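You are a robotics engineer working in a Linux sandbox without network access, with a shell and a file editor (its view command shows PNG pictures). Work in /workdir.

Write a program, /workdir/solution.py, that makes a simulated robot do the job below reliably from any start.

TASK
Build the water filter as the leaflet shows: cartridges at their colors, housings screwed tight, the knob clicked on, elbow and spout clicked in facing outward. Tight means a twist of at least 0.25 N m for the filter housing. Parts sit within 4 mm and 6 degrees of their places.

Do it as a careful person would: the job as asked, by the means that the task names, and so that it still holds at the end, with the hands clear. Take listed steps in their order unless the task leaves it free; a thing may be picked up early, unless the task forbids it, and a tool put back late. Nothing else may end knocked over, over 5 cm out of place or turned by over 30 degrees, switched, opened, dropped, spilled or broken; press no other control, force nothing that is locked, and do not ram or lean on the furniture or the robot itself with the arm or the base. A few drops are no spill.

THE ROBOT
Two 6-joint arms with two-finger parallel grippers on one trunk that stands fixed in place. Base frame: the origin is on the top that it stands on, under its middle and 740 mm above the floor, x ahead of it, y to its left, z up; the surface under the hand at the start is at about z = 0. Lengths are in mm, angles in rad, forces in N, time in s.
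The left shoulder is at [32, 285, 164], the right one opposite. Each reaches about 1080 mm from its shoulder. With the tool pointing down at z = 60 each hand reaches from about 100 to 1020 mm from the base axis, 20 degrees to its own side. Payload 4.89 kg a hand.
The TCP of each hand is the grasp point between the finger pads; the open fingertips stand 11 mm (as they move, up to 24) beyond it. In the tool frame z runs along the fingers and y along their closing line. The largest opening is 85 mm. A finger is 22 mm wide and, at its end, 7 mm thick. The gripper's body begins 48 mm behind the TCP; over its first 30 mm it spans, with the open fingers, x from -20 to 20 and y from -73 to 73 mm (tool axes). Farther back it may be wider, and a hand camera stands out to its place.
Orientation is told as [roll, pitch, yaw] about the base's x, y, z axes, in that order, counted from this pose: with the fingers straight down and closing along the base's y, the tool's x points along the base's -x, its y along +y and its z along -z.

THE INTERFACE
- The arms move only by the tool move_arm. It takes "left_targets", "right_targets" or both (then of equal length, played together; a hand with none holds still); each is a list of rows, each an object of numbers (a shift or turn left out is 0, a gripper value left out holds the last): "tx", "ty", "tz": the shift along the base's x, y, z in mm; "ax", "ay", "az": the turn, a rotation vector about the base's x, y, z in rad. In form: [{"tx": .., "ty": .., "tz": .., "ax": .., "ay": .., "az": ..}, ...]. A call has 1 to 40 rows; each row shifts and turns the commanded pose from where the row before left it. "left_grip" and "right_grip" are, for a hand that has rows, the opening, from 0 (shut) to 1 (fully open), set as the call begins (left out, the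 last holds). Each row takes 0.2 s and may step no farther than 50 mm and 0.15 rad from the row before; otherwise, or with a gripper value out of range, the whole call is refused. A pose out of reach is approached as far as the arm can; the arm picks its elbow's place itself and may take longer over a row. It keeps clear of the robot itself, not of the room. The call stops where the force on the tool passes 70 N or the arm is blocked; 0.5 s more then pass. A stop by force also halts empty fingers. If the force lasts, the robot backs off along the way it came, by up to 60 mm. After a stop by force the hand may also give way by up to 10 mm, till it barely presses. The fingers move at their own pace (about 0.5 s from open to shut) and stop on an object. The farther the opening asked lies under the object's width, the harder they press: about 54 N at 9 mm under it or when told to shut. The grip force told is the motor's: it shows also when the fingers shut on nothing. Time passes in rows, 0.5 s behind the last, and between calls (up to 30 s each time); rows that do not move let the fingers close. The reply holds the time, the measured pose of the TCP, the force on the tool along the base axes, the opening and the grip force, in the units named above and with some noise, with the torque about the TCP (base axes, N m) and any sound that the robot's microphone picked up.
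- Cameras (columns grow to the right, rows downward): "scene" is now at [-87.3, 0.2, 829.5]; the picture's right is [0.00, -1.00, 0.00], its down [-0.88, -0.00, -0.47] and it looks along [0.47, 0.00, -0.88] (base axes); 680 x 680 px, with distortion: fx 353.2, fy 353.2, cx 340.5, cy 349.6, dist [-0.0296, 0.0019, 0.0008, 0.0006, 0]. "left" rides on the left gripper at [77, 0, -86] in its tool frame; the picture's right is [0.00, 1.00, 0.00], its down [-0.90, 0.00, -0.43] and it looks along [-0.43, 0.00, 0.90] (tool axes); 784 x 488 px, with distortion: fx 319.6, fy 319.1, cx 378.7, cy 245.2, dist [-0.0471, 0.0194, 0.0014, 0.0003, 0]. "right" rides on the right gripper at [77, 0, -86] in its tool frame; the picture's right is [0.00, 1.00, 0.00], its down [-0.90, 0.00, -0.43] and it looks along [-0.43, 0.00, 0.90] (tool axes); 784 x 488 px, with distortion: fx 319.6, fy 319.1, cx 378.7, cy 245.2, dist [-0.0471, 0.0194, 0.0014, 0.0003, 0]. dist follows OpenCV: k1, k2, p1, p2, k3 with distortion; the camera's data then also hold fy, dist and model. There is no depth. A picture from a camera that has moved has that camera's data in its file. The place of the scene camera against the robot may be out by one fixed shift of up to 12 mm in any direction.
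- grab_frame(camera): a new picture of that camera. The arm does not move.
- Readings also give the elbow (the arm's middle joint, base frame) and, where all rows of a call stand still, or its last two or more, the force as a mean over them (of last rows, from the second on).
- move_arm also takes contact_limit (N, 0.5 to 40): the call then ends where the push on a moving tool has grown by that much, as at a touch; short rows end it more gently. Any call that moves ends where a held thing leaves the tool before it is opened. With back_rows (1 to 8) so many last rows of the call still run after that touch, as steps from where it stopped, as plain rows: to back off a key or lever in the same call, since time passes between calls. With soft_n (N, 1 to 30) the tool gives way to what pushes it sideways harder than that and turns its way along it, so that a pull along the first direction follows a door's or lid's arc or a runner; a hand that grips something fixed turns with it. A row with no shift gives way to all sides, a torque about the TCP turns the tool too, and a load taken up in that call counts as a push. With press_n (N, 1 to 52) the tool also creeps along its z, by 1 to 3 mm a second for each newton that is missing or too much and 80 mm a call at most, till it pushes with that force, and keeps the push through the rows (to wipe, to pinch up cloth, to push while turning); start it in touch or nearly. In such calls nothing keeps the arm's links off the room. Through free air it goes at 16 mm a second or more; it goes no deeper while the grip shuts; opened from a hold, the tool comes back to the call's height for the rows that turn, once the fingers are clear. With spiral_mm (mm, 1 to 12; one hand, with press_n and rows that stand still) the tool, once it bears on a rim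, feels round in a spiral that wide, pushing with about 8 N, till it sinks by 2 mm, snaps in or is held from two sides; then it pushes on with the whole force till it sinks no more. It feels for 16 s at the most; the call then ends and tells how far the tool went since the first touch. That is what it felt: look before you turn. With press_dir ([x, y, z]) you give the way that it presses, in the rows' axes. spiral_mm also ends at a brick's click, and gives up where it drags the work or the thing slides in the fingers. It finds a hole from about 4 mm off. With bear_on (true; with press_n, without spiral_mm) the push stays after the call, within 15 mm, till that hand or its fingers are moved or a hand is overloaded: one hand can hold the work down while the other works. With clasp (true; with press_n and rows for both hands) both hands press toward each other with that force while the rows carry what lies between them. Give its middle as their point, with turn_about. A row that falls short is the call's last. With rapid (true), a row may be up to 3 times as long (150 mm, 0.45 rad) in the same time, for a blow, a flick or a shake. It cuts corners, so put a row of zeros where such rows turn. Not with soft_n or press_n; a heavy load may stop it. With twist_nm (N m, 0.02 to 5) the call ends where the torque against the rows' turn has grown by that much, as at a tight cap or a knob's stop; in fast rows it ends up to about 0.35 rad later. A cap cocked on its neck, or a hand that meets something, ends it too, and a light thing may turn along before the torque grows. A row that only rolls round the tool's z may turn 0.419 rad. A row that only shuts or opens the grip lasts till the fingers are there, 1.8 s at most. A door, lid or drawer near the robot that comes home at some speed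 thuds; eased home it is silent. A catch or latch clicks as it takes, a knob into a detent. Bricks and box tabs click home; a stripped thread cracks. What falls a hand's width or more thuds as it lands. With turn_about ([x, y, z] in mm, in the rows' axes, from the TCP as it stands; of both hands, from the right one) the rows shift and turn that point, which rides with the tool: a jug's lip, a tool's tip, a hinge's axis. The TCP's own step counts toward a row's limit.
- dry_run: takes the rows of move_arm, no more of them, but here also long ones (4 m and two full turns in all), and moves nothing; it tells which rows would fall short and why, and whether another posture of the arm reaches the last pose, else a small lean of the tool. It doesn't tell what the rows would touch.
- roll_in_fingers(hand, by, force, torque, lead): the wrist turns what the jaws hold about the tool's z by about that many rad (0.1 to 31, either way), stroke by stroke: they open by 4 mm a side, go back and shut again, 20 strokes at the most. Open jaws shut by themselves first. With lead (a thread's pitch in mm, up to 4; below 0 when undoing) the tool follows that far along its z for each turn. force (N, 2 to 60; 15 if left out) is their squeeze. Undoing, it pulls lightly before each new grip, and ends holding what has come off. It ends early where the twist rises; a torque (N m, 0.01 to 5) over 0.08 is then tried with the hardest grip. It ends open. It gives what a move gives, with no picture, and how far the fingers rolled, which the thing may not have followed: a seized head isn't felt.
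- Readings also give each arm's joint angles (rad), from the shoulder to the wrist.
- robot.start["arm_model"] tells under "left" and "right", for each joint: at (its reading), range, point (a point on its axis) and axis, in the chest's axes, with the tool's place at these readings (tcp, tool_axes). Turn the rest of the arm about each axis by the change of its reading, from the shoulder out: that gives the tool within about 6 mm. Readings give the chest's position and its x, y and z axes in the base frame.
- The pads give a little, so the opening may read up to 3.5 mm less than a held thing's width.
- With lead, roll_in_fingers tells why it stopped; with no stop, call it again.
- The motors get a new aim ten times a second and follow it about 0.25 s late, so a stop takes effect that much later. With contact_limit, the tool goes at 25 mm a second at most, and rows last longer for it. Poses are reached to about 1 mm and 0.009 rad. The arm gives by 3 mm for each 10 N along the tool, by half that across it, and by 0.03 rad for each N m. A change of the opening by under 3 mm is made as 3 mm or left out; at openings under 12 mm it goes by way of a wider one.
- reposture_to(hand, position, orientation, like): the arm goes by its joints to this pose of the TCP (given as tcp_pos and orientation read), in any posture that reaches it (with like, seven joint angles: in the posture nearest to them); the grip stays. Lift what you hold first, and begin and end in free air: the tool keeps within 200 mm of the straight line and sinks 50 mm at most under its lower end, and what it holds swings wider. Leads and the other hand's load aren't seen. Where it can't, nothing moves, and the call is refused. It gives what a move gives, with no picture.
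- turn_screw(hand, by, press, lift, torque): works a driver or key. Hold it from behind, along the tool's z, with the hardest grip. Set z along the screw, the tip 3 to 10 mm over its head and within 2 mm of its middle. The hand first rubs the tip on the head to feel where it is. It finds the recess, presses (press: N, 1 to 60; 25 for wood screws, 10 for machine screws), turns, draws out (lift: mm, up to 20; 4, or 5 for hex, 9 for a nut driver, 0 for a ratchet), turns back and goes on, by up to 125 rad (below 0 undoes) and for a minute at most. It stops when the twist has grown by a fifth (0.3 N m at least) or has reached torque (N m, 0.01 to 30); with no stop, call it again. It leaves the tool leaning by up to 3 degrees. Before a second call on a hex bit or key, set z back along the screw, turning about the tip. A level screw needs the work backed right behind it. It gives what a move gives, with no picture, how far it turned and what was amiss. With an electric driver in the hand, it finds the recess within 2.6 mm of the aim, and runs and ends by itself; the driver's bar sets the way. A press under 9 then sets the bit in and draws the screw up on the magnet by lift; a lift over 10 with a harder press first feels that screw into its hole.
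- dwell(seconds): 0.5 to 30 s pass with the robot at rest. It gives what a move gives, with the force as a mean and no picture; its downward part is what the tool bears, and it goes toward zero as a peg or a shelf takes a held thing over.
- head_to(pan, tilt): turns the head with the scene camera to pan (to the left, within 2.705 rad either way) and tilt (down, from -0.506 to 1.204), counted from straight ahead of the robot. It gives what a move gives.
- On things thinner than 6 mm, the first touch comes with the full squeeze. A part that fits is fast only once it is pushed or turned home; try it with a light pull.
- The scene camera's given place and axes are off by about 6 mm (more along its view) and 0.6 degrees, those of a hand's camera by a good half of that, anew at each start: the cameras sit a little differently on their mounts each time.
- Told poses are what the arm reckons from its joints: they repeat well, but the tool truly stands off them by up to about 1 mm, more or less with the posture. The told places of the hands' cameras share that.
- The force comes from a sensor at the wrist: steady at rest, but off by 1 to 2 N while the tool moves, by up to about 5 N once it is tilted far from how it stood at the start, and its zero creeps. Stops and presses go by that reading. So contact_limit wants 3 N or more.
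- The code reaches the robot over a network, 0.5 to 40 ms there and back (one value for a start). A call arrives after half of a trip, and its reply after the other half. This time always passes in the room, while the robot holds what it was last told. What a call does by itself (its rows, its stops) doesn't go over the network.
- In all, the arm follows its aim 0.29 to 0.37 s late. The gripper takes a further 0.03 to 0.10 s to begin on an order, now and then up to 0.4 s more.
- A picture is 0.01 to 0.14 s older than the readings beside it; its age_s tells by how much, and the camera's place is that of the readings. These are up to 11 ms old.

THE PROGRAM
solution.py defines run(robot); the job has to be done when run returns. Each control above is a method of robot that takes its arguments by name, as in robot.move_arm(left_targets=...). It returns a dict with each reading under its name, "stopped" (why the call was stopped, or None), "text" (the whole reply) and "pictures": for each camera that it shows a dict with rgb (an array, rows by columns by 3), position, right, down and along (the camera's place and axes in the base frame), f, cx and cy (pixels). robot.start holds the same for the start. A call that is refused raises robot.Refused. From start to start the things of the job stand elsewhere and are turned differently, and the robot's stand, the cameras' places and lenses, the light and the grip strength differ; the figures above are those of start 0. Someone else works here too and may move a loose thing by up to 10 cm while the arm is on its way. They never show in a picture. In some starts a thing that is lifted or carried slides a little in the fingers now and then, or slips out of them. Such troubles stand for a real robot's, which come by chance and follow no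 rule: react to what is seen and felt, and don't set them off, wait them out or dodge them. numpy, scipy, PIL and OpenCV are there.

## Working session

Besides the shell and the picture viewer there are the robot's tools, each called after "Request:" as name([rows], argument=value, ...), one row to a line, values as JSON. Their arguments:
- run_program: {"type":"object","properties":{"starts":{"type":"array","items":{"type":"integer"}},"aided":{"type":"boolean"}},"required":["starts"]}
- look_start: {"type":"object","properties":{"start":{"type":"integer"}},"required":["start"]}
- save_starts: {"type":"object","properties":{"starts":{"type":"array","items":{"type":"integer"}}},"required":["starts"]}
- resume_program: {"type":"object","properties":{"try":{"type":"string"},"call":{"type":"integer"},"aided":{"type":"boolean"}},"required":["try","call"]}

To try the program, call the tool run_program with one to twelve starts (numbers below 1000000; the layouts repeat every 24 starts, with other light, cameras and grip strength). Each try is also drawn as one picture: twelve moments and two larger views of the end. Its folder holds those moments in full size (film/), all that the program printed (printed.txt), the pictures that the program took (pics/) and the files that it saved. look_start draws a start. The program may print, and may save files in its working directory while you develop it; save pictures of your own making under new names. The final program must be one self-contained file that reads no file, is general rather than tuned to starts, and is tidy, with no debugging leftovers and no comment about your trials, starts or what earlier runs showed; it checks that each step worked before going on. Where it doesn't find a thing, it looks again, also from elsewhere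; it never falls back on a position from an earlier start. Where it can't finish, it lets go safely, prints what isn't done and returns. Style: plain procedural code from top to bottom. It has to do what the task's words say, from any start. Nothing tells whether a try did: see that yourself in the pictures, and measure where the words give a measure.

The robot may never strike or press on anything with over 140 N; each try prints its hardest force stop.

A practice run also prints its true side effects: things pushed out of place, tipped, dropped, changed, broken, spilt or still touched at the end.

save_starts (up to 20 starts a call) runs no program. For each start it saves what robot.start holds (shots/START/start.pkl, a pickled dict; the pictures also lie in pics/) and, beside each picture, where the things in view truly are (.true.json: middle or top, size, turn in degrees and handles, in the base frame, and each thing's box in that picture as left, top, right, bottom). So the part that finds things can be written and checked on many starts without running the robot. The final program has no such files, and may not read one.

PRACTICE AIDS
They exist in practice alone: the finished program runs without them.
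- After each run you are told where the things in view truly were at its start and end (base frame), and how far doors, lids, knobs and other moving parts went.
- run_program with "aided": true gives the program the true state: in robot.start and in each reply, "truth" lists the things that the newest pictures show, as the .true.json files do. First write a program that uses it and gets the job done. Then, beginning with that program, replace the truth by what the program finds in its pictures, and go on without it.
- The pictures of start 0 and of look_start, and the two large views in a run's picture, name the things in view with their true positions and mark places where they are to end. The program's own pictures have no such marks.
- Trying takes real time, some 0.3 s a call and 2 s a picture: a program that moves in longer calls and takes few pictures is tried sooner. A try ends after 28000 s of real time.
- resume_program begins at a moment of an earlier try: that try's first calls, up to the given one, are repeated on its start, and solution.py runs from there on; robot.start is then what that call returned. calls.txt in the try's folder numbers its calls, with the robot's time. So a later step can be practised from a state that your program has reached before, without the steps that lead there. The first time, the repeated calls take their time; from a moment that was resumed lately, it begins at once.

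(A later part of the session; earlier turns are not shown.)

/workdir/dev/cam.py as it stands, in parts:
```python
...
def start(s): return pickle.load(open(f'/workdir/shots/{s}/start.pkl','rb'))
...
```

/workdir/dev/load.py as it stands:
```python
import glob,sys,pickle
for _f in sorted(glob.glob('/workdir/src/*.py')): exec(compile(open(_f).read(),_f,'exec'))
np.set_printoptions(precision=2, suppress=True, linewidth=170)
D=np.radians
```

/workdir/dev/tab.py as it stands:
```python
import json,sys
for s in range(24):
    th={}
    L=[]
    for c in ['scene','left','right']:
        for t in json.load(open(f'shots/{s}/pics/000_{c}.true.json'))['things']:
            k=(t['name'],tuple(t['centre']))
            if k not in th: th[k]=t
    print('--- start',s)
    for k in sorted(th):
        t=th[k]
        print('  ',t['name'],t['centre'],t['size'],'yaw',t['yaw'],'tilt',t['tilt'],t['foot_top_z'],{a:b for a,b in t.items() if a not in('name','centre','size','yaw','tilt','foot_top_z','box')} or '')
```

```bash
cd /workdir && cat dev/t9.py dev/fit0.py; python3 dev/tab.py | head -70; python3 -c "
import pickle
s=pickle.load(open('shots/0/start.pkl','rb'))
for k,v in s.items():
    if k=='pictures':
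        for c,p in v.items(): print(c,{a:(b if a!='rgb' else b.shape) for a,b in p.items()})
    else: print(k,str(v)[:300])
"
```

```text
exec(open('/workdir/dev/load.py').read())
import re
from scipy.optimize import minimize
PARK=np.array([1.0,-.25,1.0,2.3,2.4,0])
out=pickle.load(open('/workdir/runs/031_start0/dry.pkl','rb'))
hc,hr=hand_spheres(60)
ok=[];bad=[]
for h,Ts,t in out:
    m=re.search(r'\(row (\d+): ([^;]*); short by ([\d.]+) mm and ([\d.]+)',t)
    n=int(m[1])-1 if m else len(Ts[:40])
    M=np.diag([1,SIDE[h],1,1.])
    ok+=[M@T@M for T in Ts[max(14,n-6):n]]
    if m and n>14: bad.append(M@raised(Ts[n],float(m[3])-1)@M)
def prep(T):
    q=joints_for('left',np.array(T));q=q[~np.isnan(q).any(1)];q=q[q[:,2]<2.735]
    tools,c,r=arm_at('left',q)
    return q,np.concatenate([c,carried(tools,hc)],1),np.r_[r,hr]
P=[prep(ok),prep(bad)];_,c2,r2=arm_at('right',PARK);c2=c2[0]
def gap(p,P):
    q,c,r=P
    aside=np.stack([np.sin(q[:,0]),np.cos(q[:,0]),0*q[:,0]],1)
    own,ro=spheres_along([(SHOULDER-140*UP+0*aside,SHOULDER+p[0]*UP+0*aside,p[1],5),(SHOULDER-60*aside,SHOULDER-p[2]*aside,p[3],5)])
    own=np.concatenate([own,c[:,9:17]],1);ro=np.r_[ro,np.full(8,p[4])]
    g=(length(c[:,30:,None]-own[:,None])-r[30:,None]-ro).min((1,2))
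    mc,mr=spheres_along([((0,0,30),(0,0,80),45,2),((-40,0,110),(40,0,110),28,4),((0,0,100),(-87,0,830),p[5],25)])
    g=np.minimum(g,(length(c[:,9:,None]-mc)-r[9:,None]-mr).min((1,2)))
    g=np.minimum(g,(length(c[:,21:,None]-c2)-r[21:,None]-r2).min((1,2)))
    return g
for p in ([0,72,185,82,58,20],[20,80,175,82,60,14],[25,80,165,82,60,14],[20,82,160,84,62,14],[20,80,150,90,62,14]):
    a,b=gap(p,P[0]),gap(p,P[1])
    print(p,'bad',np.percentile(b,[5,25,50,75,90,95,99,100]),'ok<8',(a<8).sum(),len(a))
p=[20,82,160,84,62,14];b=gap(p,P[1])
for i in np.argsort(-b)[:8]: print(b[i],P[1][0][i],P[1][1][i,38])
import sys; sys.path.insert(0,'/workdir/dev')
from cam import *
from scipy.spatial.transform import Rotation as Rot
from scipy.optimize import least_squares
np.set_printoptions(precision=2, suppress=True, linewidth=160)
def turned(prof,at=(0,0,0),axis=(0,0,1),bore=0,rims=None,n=32):
    s,r=np.array(prof,float).T
    return dict(s=s,r=r,at=np.array(at,float),axis=np.array(axis,float)/np.linalg.norm(axis),bore=bore,rims=range(len(s)) if rims is None else rims,n=n)
def block(lo,hi): return dict(lo=np.array(lo,float),hi=np.array(hi,float))
def inside(model,P,m=0.3):
    o=np.zeros(P.shape[:-1],bool)
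    for k in model:
        if 'lo' in k: o|=((P>k['lo']+m)&(P<k['hi']-m)).all(-1)
        else:
            d=P-k['at'];s=d@k['axis'];r=np.sqrt(np.maximum((d*d).sum(-1)-s*s,0))
            o|=(s>k['s'][0]+m)&(s<k['s'][-1]-m)&(r<np.interp(s,k['s'],k['r'])-m)&(r>=k['bore']+m*(k['bore']>0))
    return o
def outline(model,eye):
    P=[];T=[]
    for k in model:
        if 'lo' in k:
            for ax in range(3):
                b,c=(ax+1)%3,(ax+2)%3
                for i in 0,1:
                    for j in 0,1:
                        n=[40,14,3][ax];p=np.zeros((n,3))
                        p[:,ax]=k['lo'][ax]+(k['hi'][ax]-k['lo'][ax])*(np.arange(n)+1)/(n+1)
                        p[:,b]=(k['lo'],k['hi'])[i][b];p[:,c]=(k['lo'],k['hi'])[j][c]
                        P.append(p);T.append(np.tile(np.eye(3)[ax],(n,1)))
            continue
        a=k['axis'];w=eye-k['at'];h=w@a;u=w-h*a;d=np.linalg.norm(u);u=u/d;v=np.cross(a,u)
        t=(np.arange(k['n'])+.5)*2*np.pi/k['n']
        rad=np.cos(t)[:,None]*u+np.sin(t)[:,None]*v
        rims=[(k['s'][i],k['r'][i]) for i in k['rims']]+([(k['s'][0],k['bore']),(k['s'][-1],k['bore'])] if k['bore'] else [])
        for s,r in rims: P.append(k['at']+s*a+r*rad);T.append(np.cross(a,rad))
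        for i in range(len(k['s'])-1):
            s0,s1,r0,r1=k['s'][i],k['s'][i+1],k['r'][i],k['r'][i+1]
            if abs(r1-r0)>.9: continue
            c=np.clip((r0+(r1-r0)*(h-s0)/(s1-s0))/d,-1,1)
            for sg in -1,1:
                e=c*u+sg*np.sqrt(1-c*c)*v;f=(np.arange(6)[:,None]+1)/7
                A=k['at']+s0*a+r0*e;B=k['at']+s1*a+r1*e
                P.append(A+f*(B-A));T.append(np.tile((B-A)/np.linalg.norm(B-A),(6,1)))
    return np.vstack(P),np.vstack(T)
STEPS=np.r_[np.arange(.6,12,.8),np.arange(12,130,2.5)]
def visible(model,P,eye):
    d=eye-P;d/=np.linalg.norm(d,axis=1)[:,None]
    return ~inside(model,P[:,None]+STEPS[:,None]*d[:,None]).any(1)
def shifted(p,c):
    A=np.array([p['right'],p['down'],p['along']]).T
    U,_,V=np.linalg.svd(A);A=U@V
    B=A@Rot.from_rotvec(np.array(c[3:])/200).as_matrix()
    return dict(p,position=p['position']+A@np.array(c[:3]),right=B[:,0],down=B[:,1],along=B[:,2])
def search(img,q,n,L):
    t=np.stack([-n[:,1],n[:,0]],1);o=np.arange(-L-1,L+1.01,.5)
    g=q[:,None,None]+o[None,:,None,None]*n[:,None,None]+np.array([-1.5,0,1.5])[None,None,:,None]*t[:,None,None]
    g=g.reshape(len(q),-1,2).astype(np.float32)
    v=cv2.remap(img,g[...,0],g[...,1],cv2.INTER_LINEAR).reshape(len(q),len(o),3,3).mean(2)
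    e=np.linalg.norm(v[:,2:]-v[:,:-2],axis=2);o=o[1:-1]
    pk=(e[:,1:-1]>=e[:,:-2])&(e[:,1:-1]>=e[:,2:])
    i=np.argmax(pk*e[:,1:-1]*np.exp(-.5*(o[1:-1]/L)**2),1)+1;r=np.arange(len(q))
    a,b,c=e[r,i-1],e[r,i],e[r,i+1]
    return o[i]+.25*(a-c)/np.minimum(a-2*b+c,-1e-6),b*pk[r,i-1]
def fmask(p):
    m=np.zeros(p['rgb'].shape[:2],np.uint8)
    cv2.fillPoly(m,[np.array([[0,460],[90,375],[160,375],[250,285],[285,285],[285,340],[252,420],[270,440],[500,440],[520,420],[480,340],[480,285],[520,285],[610,375],[690,375],[784,460],[784,488],[0,488]])],1)
    return m
def bundle(pics,make,pose,x,prior,Ls=(10,6,4,3,2,2),draw=None,cam0=None):
    # x: dict of parameters; prior: dict of sigmas (free ones)
    x=dict(x);x0=dict(x);keys=list(prior)
    imgs=[cv2.GaussianBlur(p['rgb'].astype(np.float32),(0,0),.7) for p in pics]
    def geo(x,p):
        k=p.get('k');p=shifted(p,[x['c%d'%i]+x.get('d%s_%d'%(k,i),0) for i in range(6)]);R,t=pose(x);eye=(p['position']-t)@R
        m=make(x);P,T=outline(m,eye);return p,R,t,eye,m,P,T
    for L in Ls:
        obs=[]
        for p0,img in zip(pics,imgs):
            p,R,t,eye,m,P,T=geo(x,p0);W=P@R.T+t
            q=project(p,W);d=project(p,W+.1*T@R.T)-q;n=np.stack([-d[:,1],d[:,0]],1);n/=np.linalg.norm(n,axis=1)[:,None]+1e-12
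            ok=visible(m,P,eye)&(q[:,0]>6)&(q[:,0]<778)&(q[:,1]>6)&(q[:,1]<482)&((W-p['position'])@p['along']>30)
            ok[ok]=fmask(p)[q[ok,1].astype(int),q[ok,0].astype(int)]==0
            i=np.where(ok)[0]
            o,e=search(img,q[i],n[i],L)
            obs.append((i,q[i]+o[:,None]*n[i],n[i],np.clip((e-2)/20,0,1)))
        def res(v):
            y=dict(x,**dict(zip(keys,v)));out=[]
            for p0,(i,q,n,w) in zip(pics,obs):
                p,R,t,eye,m,P,T=geo(y,p0)
                r=((project(p,P[i]@R.T+t)-q)*n).sum(1);s=max(.4,L/5)
                out.append(w*np.sign(r)*np.sqrt(np.log1p((r/s)**2)))
            return np.concatenate(out+[[(y[k]-x0[k])/prior[k] for k in keys]])
        s=least_squares(res,[x[k] for k in keys],max_nfev=8,x_scale=1.0,diff_step=None)
        x.update(zip(keys,s.x))
    print({k:round(float(x[k]),2) for k in keys},'cost',s.cost/len(s.fun))
    if draw:
        ims=[]
        for p0,(i,q,n,w) in zip(pics,obs):
            p,R,t,eye,m,P,T=geo(x,p0);u=project(p,P[i]@R.T+t);r=((u-q)*n).sum(1)
            im=cv2.resize(p['rgb'][:,:,::-1],None,fx=3,fy=3,interpolation=cv2.INTER_CUBIC)
            for a,b,c in zip(u,r,w): cv2.circle(im,tuple(((a*3+1)*16).astype(int).tolist()),20,(255,0,0) if c<.2 else (0,255,0) if abs(b)<.5 else (0,0,255),-1,cv2.LINE_AA,4)
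            ims.append((im,u*3))
        return x,ims
    return x
def rz(a): return Rot.from_rotvec([0,0,a]).as_matrix()
def LD(run,n): return pickle.load(open(f'/workdir/runs/{run}/{n}.pkl','rb'))['pic']
--- start 0
   black filter cartridge [404.0, 474.0, 45.0] [37.0, 37.0, 90.0] yaw -133.0 tilt 0 [0.0, 90.0] 
   filter housing [272.0, 393.0, 28.0] [56.0, 56.0, 114.0] yaw 173.0 tilt 91 [-1.0, 56.0] 
   filter housing [364.0, 258.0, 28.0] [56.0, 56.0, 114.0] yaw 39.0 tilt 91 [-1.0, 56.0] 
   filter housing [604.0, 307.0, 28.0] [56.0, 56.0, 114.0] yaw -35.0 tilt 91 [-1.0, 56.0] 
   filter spout [533.0, -439.0, 10.0] [84.0, 28.0, 161.0] yaw -20.0 tilt 95 [-12.0, 33.0] 
   flow knob [354.0, -124.0, 11.0] [27.0, 27.0, 22.0] yaw -126.0 tilt 0 [0.0, 22.0] 
   green filter cartridge [172.0, 278.0, 45.0] [37.0, 37.0, 90.0] yaw 60.0 tilt 0 [0.0, 90.0] 
   inlet elbow [432.0, -217.0, 9.0] [40.0, 22.0, 45.0] yaw -32.0 tilt 90 [-5.0, 24.0] 
   seal ring [281.0, -266.0, 15.0] [54.0, 54.0, 5.0] yaw -80.0 tilt 0 [12.0, 17.0] 
   seal ring [296.0, -349.0, 15.0] [54.0, 54.0, 5.0] yaw -80.0 tilt 0 [12.0, 17.0] 
   seal ring [311.0, -432.0, 15.0] [54.0, 54.0, 5.0] yaw -80.0 tilt 0 [12.0, 17.0] 
   spout holder [457.0, -389.0, 11.0] [110.0, 52.0, 22.0] yaw -79.0 tilt 0 [0.0, 22.0] 
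   water filter base [177.0, -10.0, 33.0] [370.0, 104.0, 65.0] yaw 89.0 tilt 0 [0.0, 65.0] 
   water filter leaflet [594.0, 10.0, 133.0] [420.0, 193.0, 265.0] yaw -87.0 tilt 0 [0.0, 265.0] 
   white filter cartridge [358.0, 122.0, 45.0] [37.0, 37.0, 90.0] yaw 51.0 tilt 0 [0.0, 90.0] 
--- start 1
   black filter cartridge [272.0, 388.0, 45.0] [37.0, 37.0, 90.0] yaw 56.0 tilt 0 [0.0, 90.0] 
   filter housing [265.0, 307.0, 57.0] [56.0, 56.0, 114.0] yaw -88.0 tilt 0 [0.0, 114.0] 
   filter housing [348.0, 190.0, 28.0] [56.0, 56.0, 114.0] yaw 34.0 tilt 91 [-1.0, 56.0] 
   filter housing [475.0, 203.0, 28.0] [56.0, 56.0, 114.0] yaw 163.0 tilt 91 [-1.0, 56.0] 
   filter spout [509.0, -489.0, 10.0] [84.0, 28.0, 161.0] yaw 28.0 tilt 95 [-12.0, 33.0] 
   flow knob [421.0, -146.0, 11.0] [27.0, 27.0, 22.0] yaw -156.0 tilt 0 [0.0, 22.0] 
   green filter cartridge [180.0, 257.0, 45.0] [37.0, 37.0, 90.0] yaw 106.0 tilt 0 [0.0, 90.0] 
   inlet elbow [521.0, -333.0, 9.0] [40.0, 22.0, 45.0] yaw -36.0 tilt 90 [-5.0, 24.0] 
   seal rest [361.0, -429.0, 6.0] [220.0, 22.0, 12.0] yaw -103.0 tilt 0 [0.0, 12.0] 
   seal ring [342.0, -511.0, 15.0] [54.0, 54.0, 5.0] yaw -103.0 tilt 0 [12.0, 17.0] 
   seal ring [361.0, -429.0, 15.0] [54.0, 54.0, 5.0] yaw -103.0 tilt 0 [12.0, 17.0] 
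   seal ring [380.0, -346.0, 15.0] [54.0, 54.0, 5.0] yaw -103.0 tilt 0 [12.0, 17.0] 
   spout holder [488.0, -405.0, 11.0] [110.0, 52.0, 22.0] yaw -59.0 tilt 0 [0.0, 22.0] 
   water filter base [225.0, -66.0, 33.0] [370.0, 104.0, 65.0] yaw -51.0 tilt 0 [0.0, 65.0] 
   water filter leaflet [616.0, -99.0, 133.0] [420.0, 193.0, 265.0] yaw -88.0 tilt 0 [0.0, 265.0] 
   white filter cartridge [252.0, 150.0, 45.0] [37.0, 37.0, 90.0] yaw 98.0 tilt 0 [0.0, 90.0] 
--- start 2
   filter housing [344.0, 357.0, 57.0] [56.0, 56.0, 114.0] yaw -63.0 tilt 0 [0.0, 114.0] 
   filter housing [476.0, 509.0, 28.0] [56.0, 56.0, 114.0] yaw 177.0 tilt 91 [-1.0, 56.0] 
   filter housing [479.0, 339.0, 28.0] [56.0, 56.0, 114.0] yaw -11.0 tilt 91 [-1.0, 56.0] 
   filter spout [432.0, -405.0, 10.0] [84.0, 28.0, 161.0] yaw -46.0 tilt 95 [-12.0, 33.0] 
   flow knob [341.0, -228.0, 11.0] [27.0, 27.0, 22.0] yaw 8.0 tilt 0 [0.0, 22.0] 
   green filter cartridge [297.0, 487.0, 45.0] [37.0, 37.0, 90.0] yaw 95.0 tilt 0 [0.0, 90.0] 
   inlet elbow [430.0, -142.0, 9.0] [40.0, 22.0, 45.0] yaw 87.0 tilt 90 [-5.0, 24.0] 
   seal ring [178.0, -195.0, 15.0] [54.0, 54.0, 5.0] yaw -67.0 tilt 0 [12.0, 17.0] 
   seal ring [211.0, -273.0, 15.0] [54.0, 54.0, 5.0] yaw -67.0 tilt 0 [12.0, 17.0] 
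   seal ring [244.0, -350.0, 15.0] [54.0, 54.0, 5.0] yaw -67.0 tilt 0 [12.0, 17.0] 
   spout holder [447.0, -245.0, 11.0] [110.0, 52.0, 22.0] yaw -90.0 tilt 0 [0.0, 22.0] 
   water filter base [316.0, 82.0, 33.0] [370.0, 104.0, 65.0] yaw -48.0 tilt 0 [0.0, 65.0] 
   water filter leaflet [627.0, 50.0, 133.0] [420.0, 193.0, 265.0] yaw -94.0 tilt 0 [0.0, 265.0] 
--- start 3
   black filter cartridge [192.0, 443.0, 45.0] [37.0, 37.0, 90.0] yaw -20.0 tilt 0 [0.0, 90.0] 
   filter housing [374.0, 264.0, 28.0] [56.0, 56.0, 114.0] yaw -54.0 tilt 91 [-1.0, 56.0] 
   filter housing [446.0, 92.0, 28.0] [56.0, 56.0, 114.0] yaw -64.0 tilt 91 [-8.0, 63.0] 
   filter housing [488.0, 393.0, 28.0] [56.0, 56.0, 114.0] yaw 79.0 tilt 91 [-1.0, 56.0] 
   filter spout [396.0, -334.0, 10.0] [84.0, 28.0, 161.0] yaw 4.0 tilt 95 [-12.0, 33.0] 
   flow knob [330.0, -304.0, 11.0] [27.0, 27.0, 22.0] yaw -8.0 tilt 0 [0.0, 22.0] 
   green filter cartridge [249.0, 273.0, 45.0] [37.0, 37.0, 90.0] yaw 140.0 tilt 0 [0.0, 90.0] 
   inlet elbow [391.0, -194.0, 9.0] [40.0, 22.0, 45.0] yaw 168.0 tilt 90 [-5.0, 24.0] 
   seal ring [227.0, -312.0, 15.0] [54.0, 54.0, 5.0] yaw -109.0 tilt 0 [12.0, 17.0] 
   seal ring [255.0, -232.0, 15.0] [54.0, 54.0, 5.0] yaw -109.0 tilt 0 [12.0, 17.0] 
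   spout holder [432.0, -288.0, 11.0] [110.0, 52.0, 22.0] yaw -70.0 tilt 0 [0.0, 22.0] 
   water filter base [310.0, -39.0, 33.0] [370.0, 104.0, 65.0] yaw -13.0 tilt 0 [0.0, 65.0] 
   water filter leaflet [627.0, -35.0, 133.0] [420.0, 193.0, 265.0] yaw -89.0 tilt 0 [0.0, 265.0] 
   white filter cartridge [350.0, 123.0, 45.0] [37.0, 37.0, 90.0] yaw 75.0 tilt 0 [0.0, 90.0] 
--- start 4
   black filter cartridge [207.0, 352.0, 45.0] [37.0, 37.0, 90.0] yaw 124.0 tilt 0 [0.0, 90.0] 
   filter housing [387.0, 423.0, 28.0] [56.0, 56.0, 114.0] yaw 45.0 tilt 91 [-1.0, 56.0] 
   filter housing [418.0, 239.0, 28.0] [56.0, 56.0, 114.0] yaw 116.0 tilt 91 [-1.0, 56.0] 
   filter housing [562.0, 332.0, 28.0] [56.0, 56.0, 114.0] yaw 36.0 tilt 91 [-1.0, 56.0] 
   filter spout [585.0, -439.0, 10.0] [84.0, 28.0, 161.0] yaw 87.0 tilt 95 [-12.0, 33.0] 
   flow knob [310.0, -345.0, 11.0] [27.0, 27.0, 22.0] yaw -13.0 tilt 0 [0.0, 22.0] 
   green filter cartridge [185.0, 259.0, 45.0] [37.0, 37.0, 90.0] yaw 57.0 tilt 0 [0.0, 90.0] 
stopped None
text t: 0.0
left_tcp_pos: [529.1, 186.4, 337.1]
left_orientation: [0.0, 0.0, 0.0]
left_force: [0.0, 0.0, 0.0]
left_torque: [0.0, 0.0, 0.0]
left_gripper_width: 85.2
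left_finger_force: 0.1
left_joint angles: [0.204, 0.035, 0.0, 1.56, 1.595, 1.571, 0.204]
left_elbow: [72.7, 410.1, 588.9]
right_tcp_pos: [660
t 0.0
left_tcp_pos [529.1, 186.4, 337.1]
left_orientation [0.0, 0.0, 0.0]
left_force [0.0, 0.0, 0.0]
left_torque [0.0, 0.0, 0.0]
left_gripper_width 85.2
left_finger_force 0.1
left_joint angles [0.204, 0.035, 0.0, 1.56, 1.595, 1.571, 0.204]
left_elbow [72.7, 410.1, 588.9]
right_tcp_pos [660.5, -325.1, 300.2]
right_orientation [0.0, 0.0, 0.0]
right_force [0.0, 0.0, 0.0]
right_torque [0.0, 0.0, 0.0]
right_gripper_width 85.2
right_finger_force 0.0
right_joint angles [-0.066, 0.243, 0.0, 1.415, 1.658, 1.571, -0.066]
right_elbow [163.1, -420.1, 577.0]
chest position [0.1, 0.2, 164.1]
chest axes [[1.0, 0.0004, 0.0], [-0.0004, 1.0, 0.0], [0.0, 0.0, 1.0]]
head pan, tilt [0.002, 1.082]
scene {'position': array([-8.730e+01,  2.000e-01,  8.295e+02]), 'right': array([ 0.0025, -1.    ,  0.    ]), 'down': array([-0.8832, -0.0022, -0.469 ]), 'along': array([ 0.469 ,  0.0012, -0.8832]), 'f': 353.2, 'cx': 340.5, 'cy': 349.6, 'fy': 353.2, 'dist': array([-0.0296,  0.0019,  0.0008,  0.0006,  0.    ]), 'model': 'radial', 'age_s': 0.037, 'rgb': (680, 680, 3)}
right {'position': array([ 583.9, -325.4,  385.6]), 'right': array([-0.0015,  1.    ,  0.0012]), 'down': array([9.025e-01, 8.000e-04, 4.307e-01]), 'along': array([ 0.4307,  0.0017, -0.9025]), 'f': 319.6, 'cx': 378.7, 'cy': 245.2, 'fy': 319.1, 'dist': array([-0.0471,  0.0194,  0.0014,  0.0003,  0.    ]), 'model': 'radial', 'age_s': 0.047, 'rgb': (488, 784, 3)}
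left {'position': array([452.3, 186.1, 422.6]), 'right': array([-0.0013,  1.    ,  0.001 ]), 'down': array([9.024e-01, 7.000e-04, 4.307e-01]), 'along': array([ 0.4307,  0.0014, -0.9024]), 'f': 319.6, 'cx': 378.7, 'cy': 245.2, 'fy': 319.1, 'dist': array([-0.0471,  0.0194,  0.0014,  0.0003,  0.    ]), 'model': 'radial', 'age_s': 0.049, 'rgb': (488, 784, 3)}
arm_model {'left': {'at': [0.20403, 0.03543, 0.0, 1.55998, 1.59558, 1.5708, 0.2042], 'range': [[-2.96706, 2.96706], [-1.65806, 1.95477], [0.0, 0.0], [0.03491, 2.86234], [-1.15192, 4.76475], [-2.96706, 2.96706], [-3.05433, 3.05433]], 'point': [[60.0, 420.0, 0.0], [32.0, 284.9, 0.0], [32.0, 284.9, 0.0], [73.3, Traceback (most recent call last):
  File "/workdir/dev/tab.py", line 12, in <module>
    print('  ',t['name'],t['centre'],t['size'],'yaw',t['yaw'],'tilt',t['tilt'],t['foot_top_z'],{a:b for a,b in t.items() if a not in('name','centre','size','yaw','tilt','foot_top_z','box')} or '')
    ~~~~~^^^^^^^^^^^^^^^^^^^^^^^^^^^^^^^^^^^^^^^^^^^^^^^^^^^^^^^^^^^^^^^^^^^^^^^^^^^^^^^^^^^^^^^^^^^^^^^^^^^^^^^^^^^^^^^^^^^^^^^^^^^^^^^^^^^^^^^^^^^^^^^^^^^^^^^^^^^^^^^^^^^^^^^^^^^^^^^^^^^^^^^^^^^
BrokenPipeError: [Errno 32] Broken pipe
```

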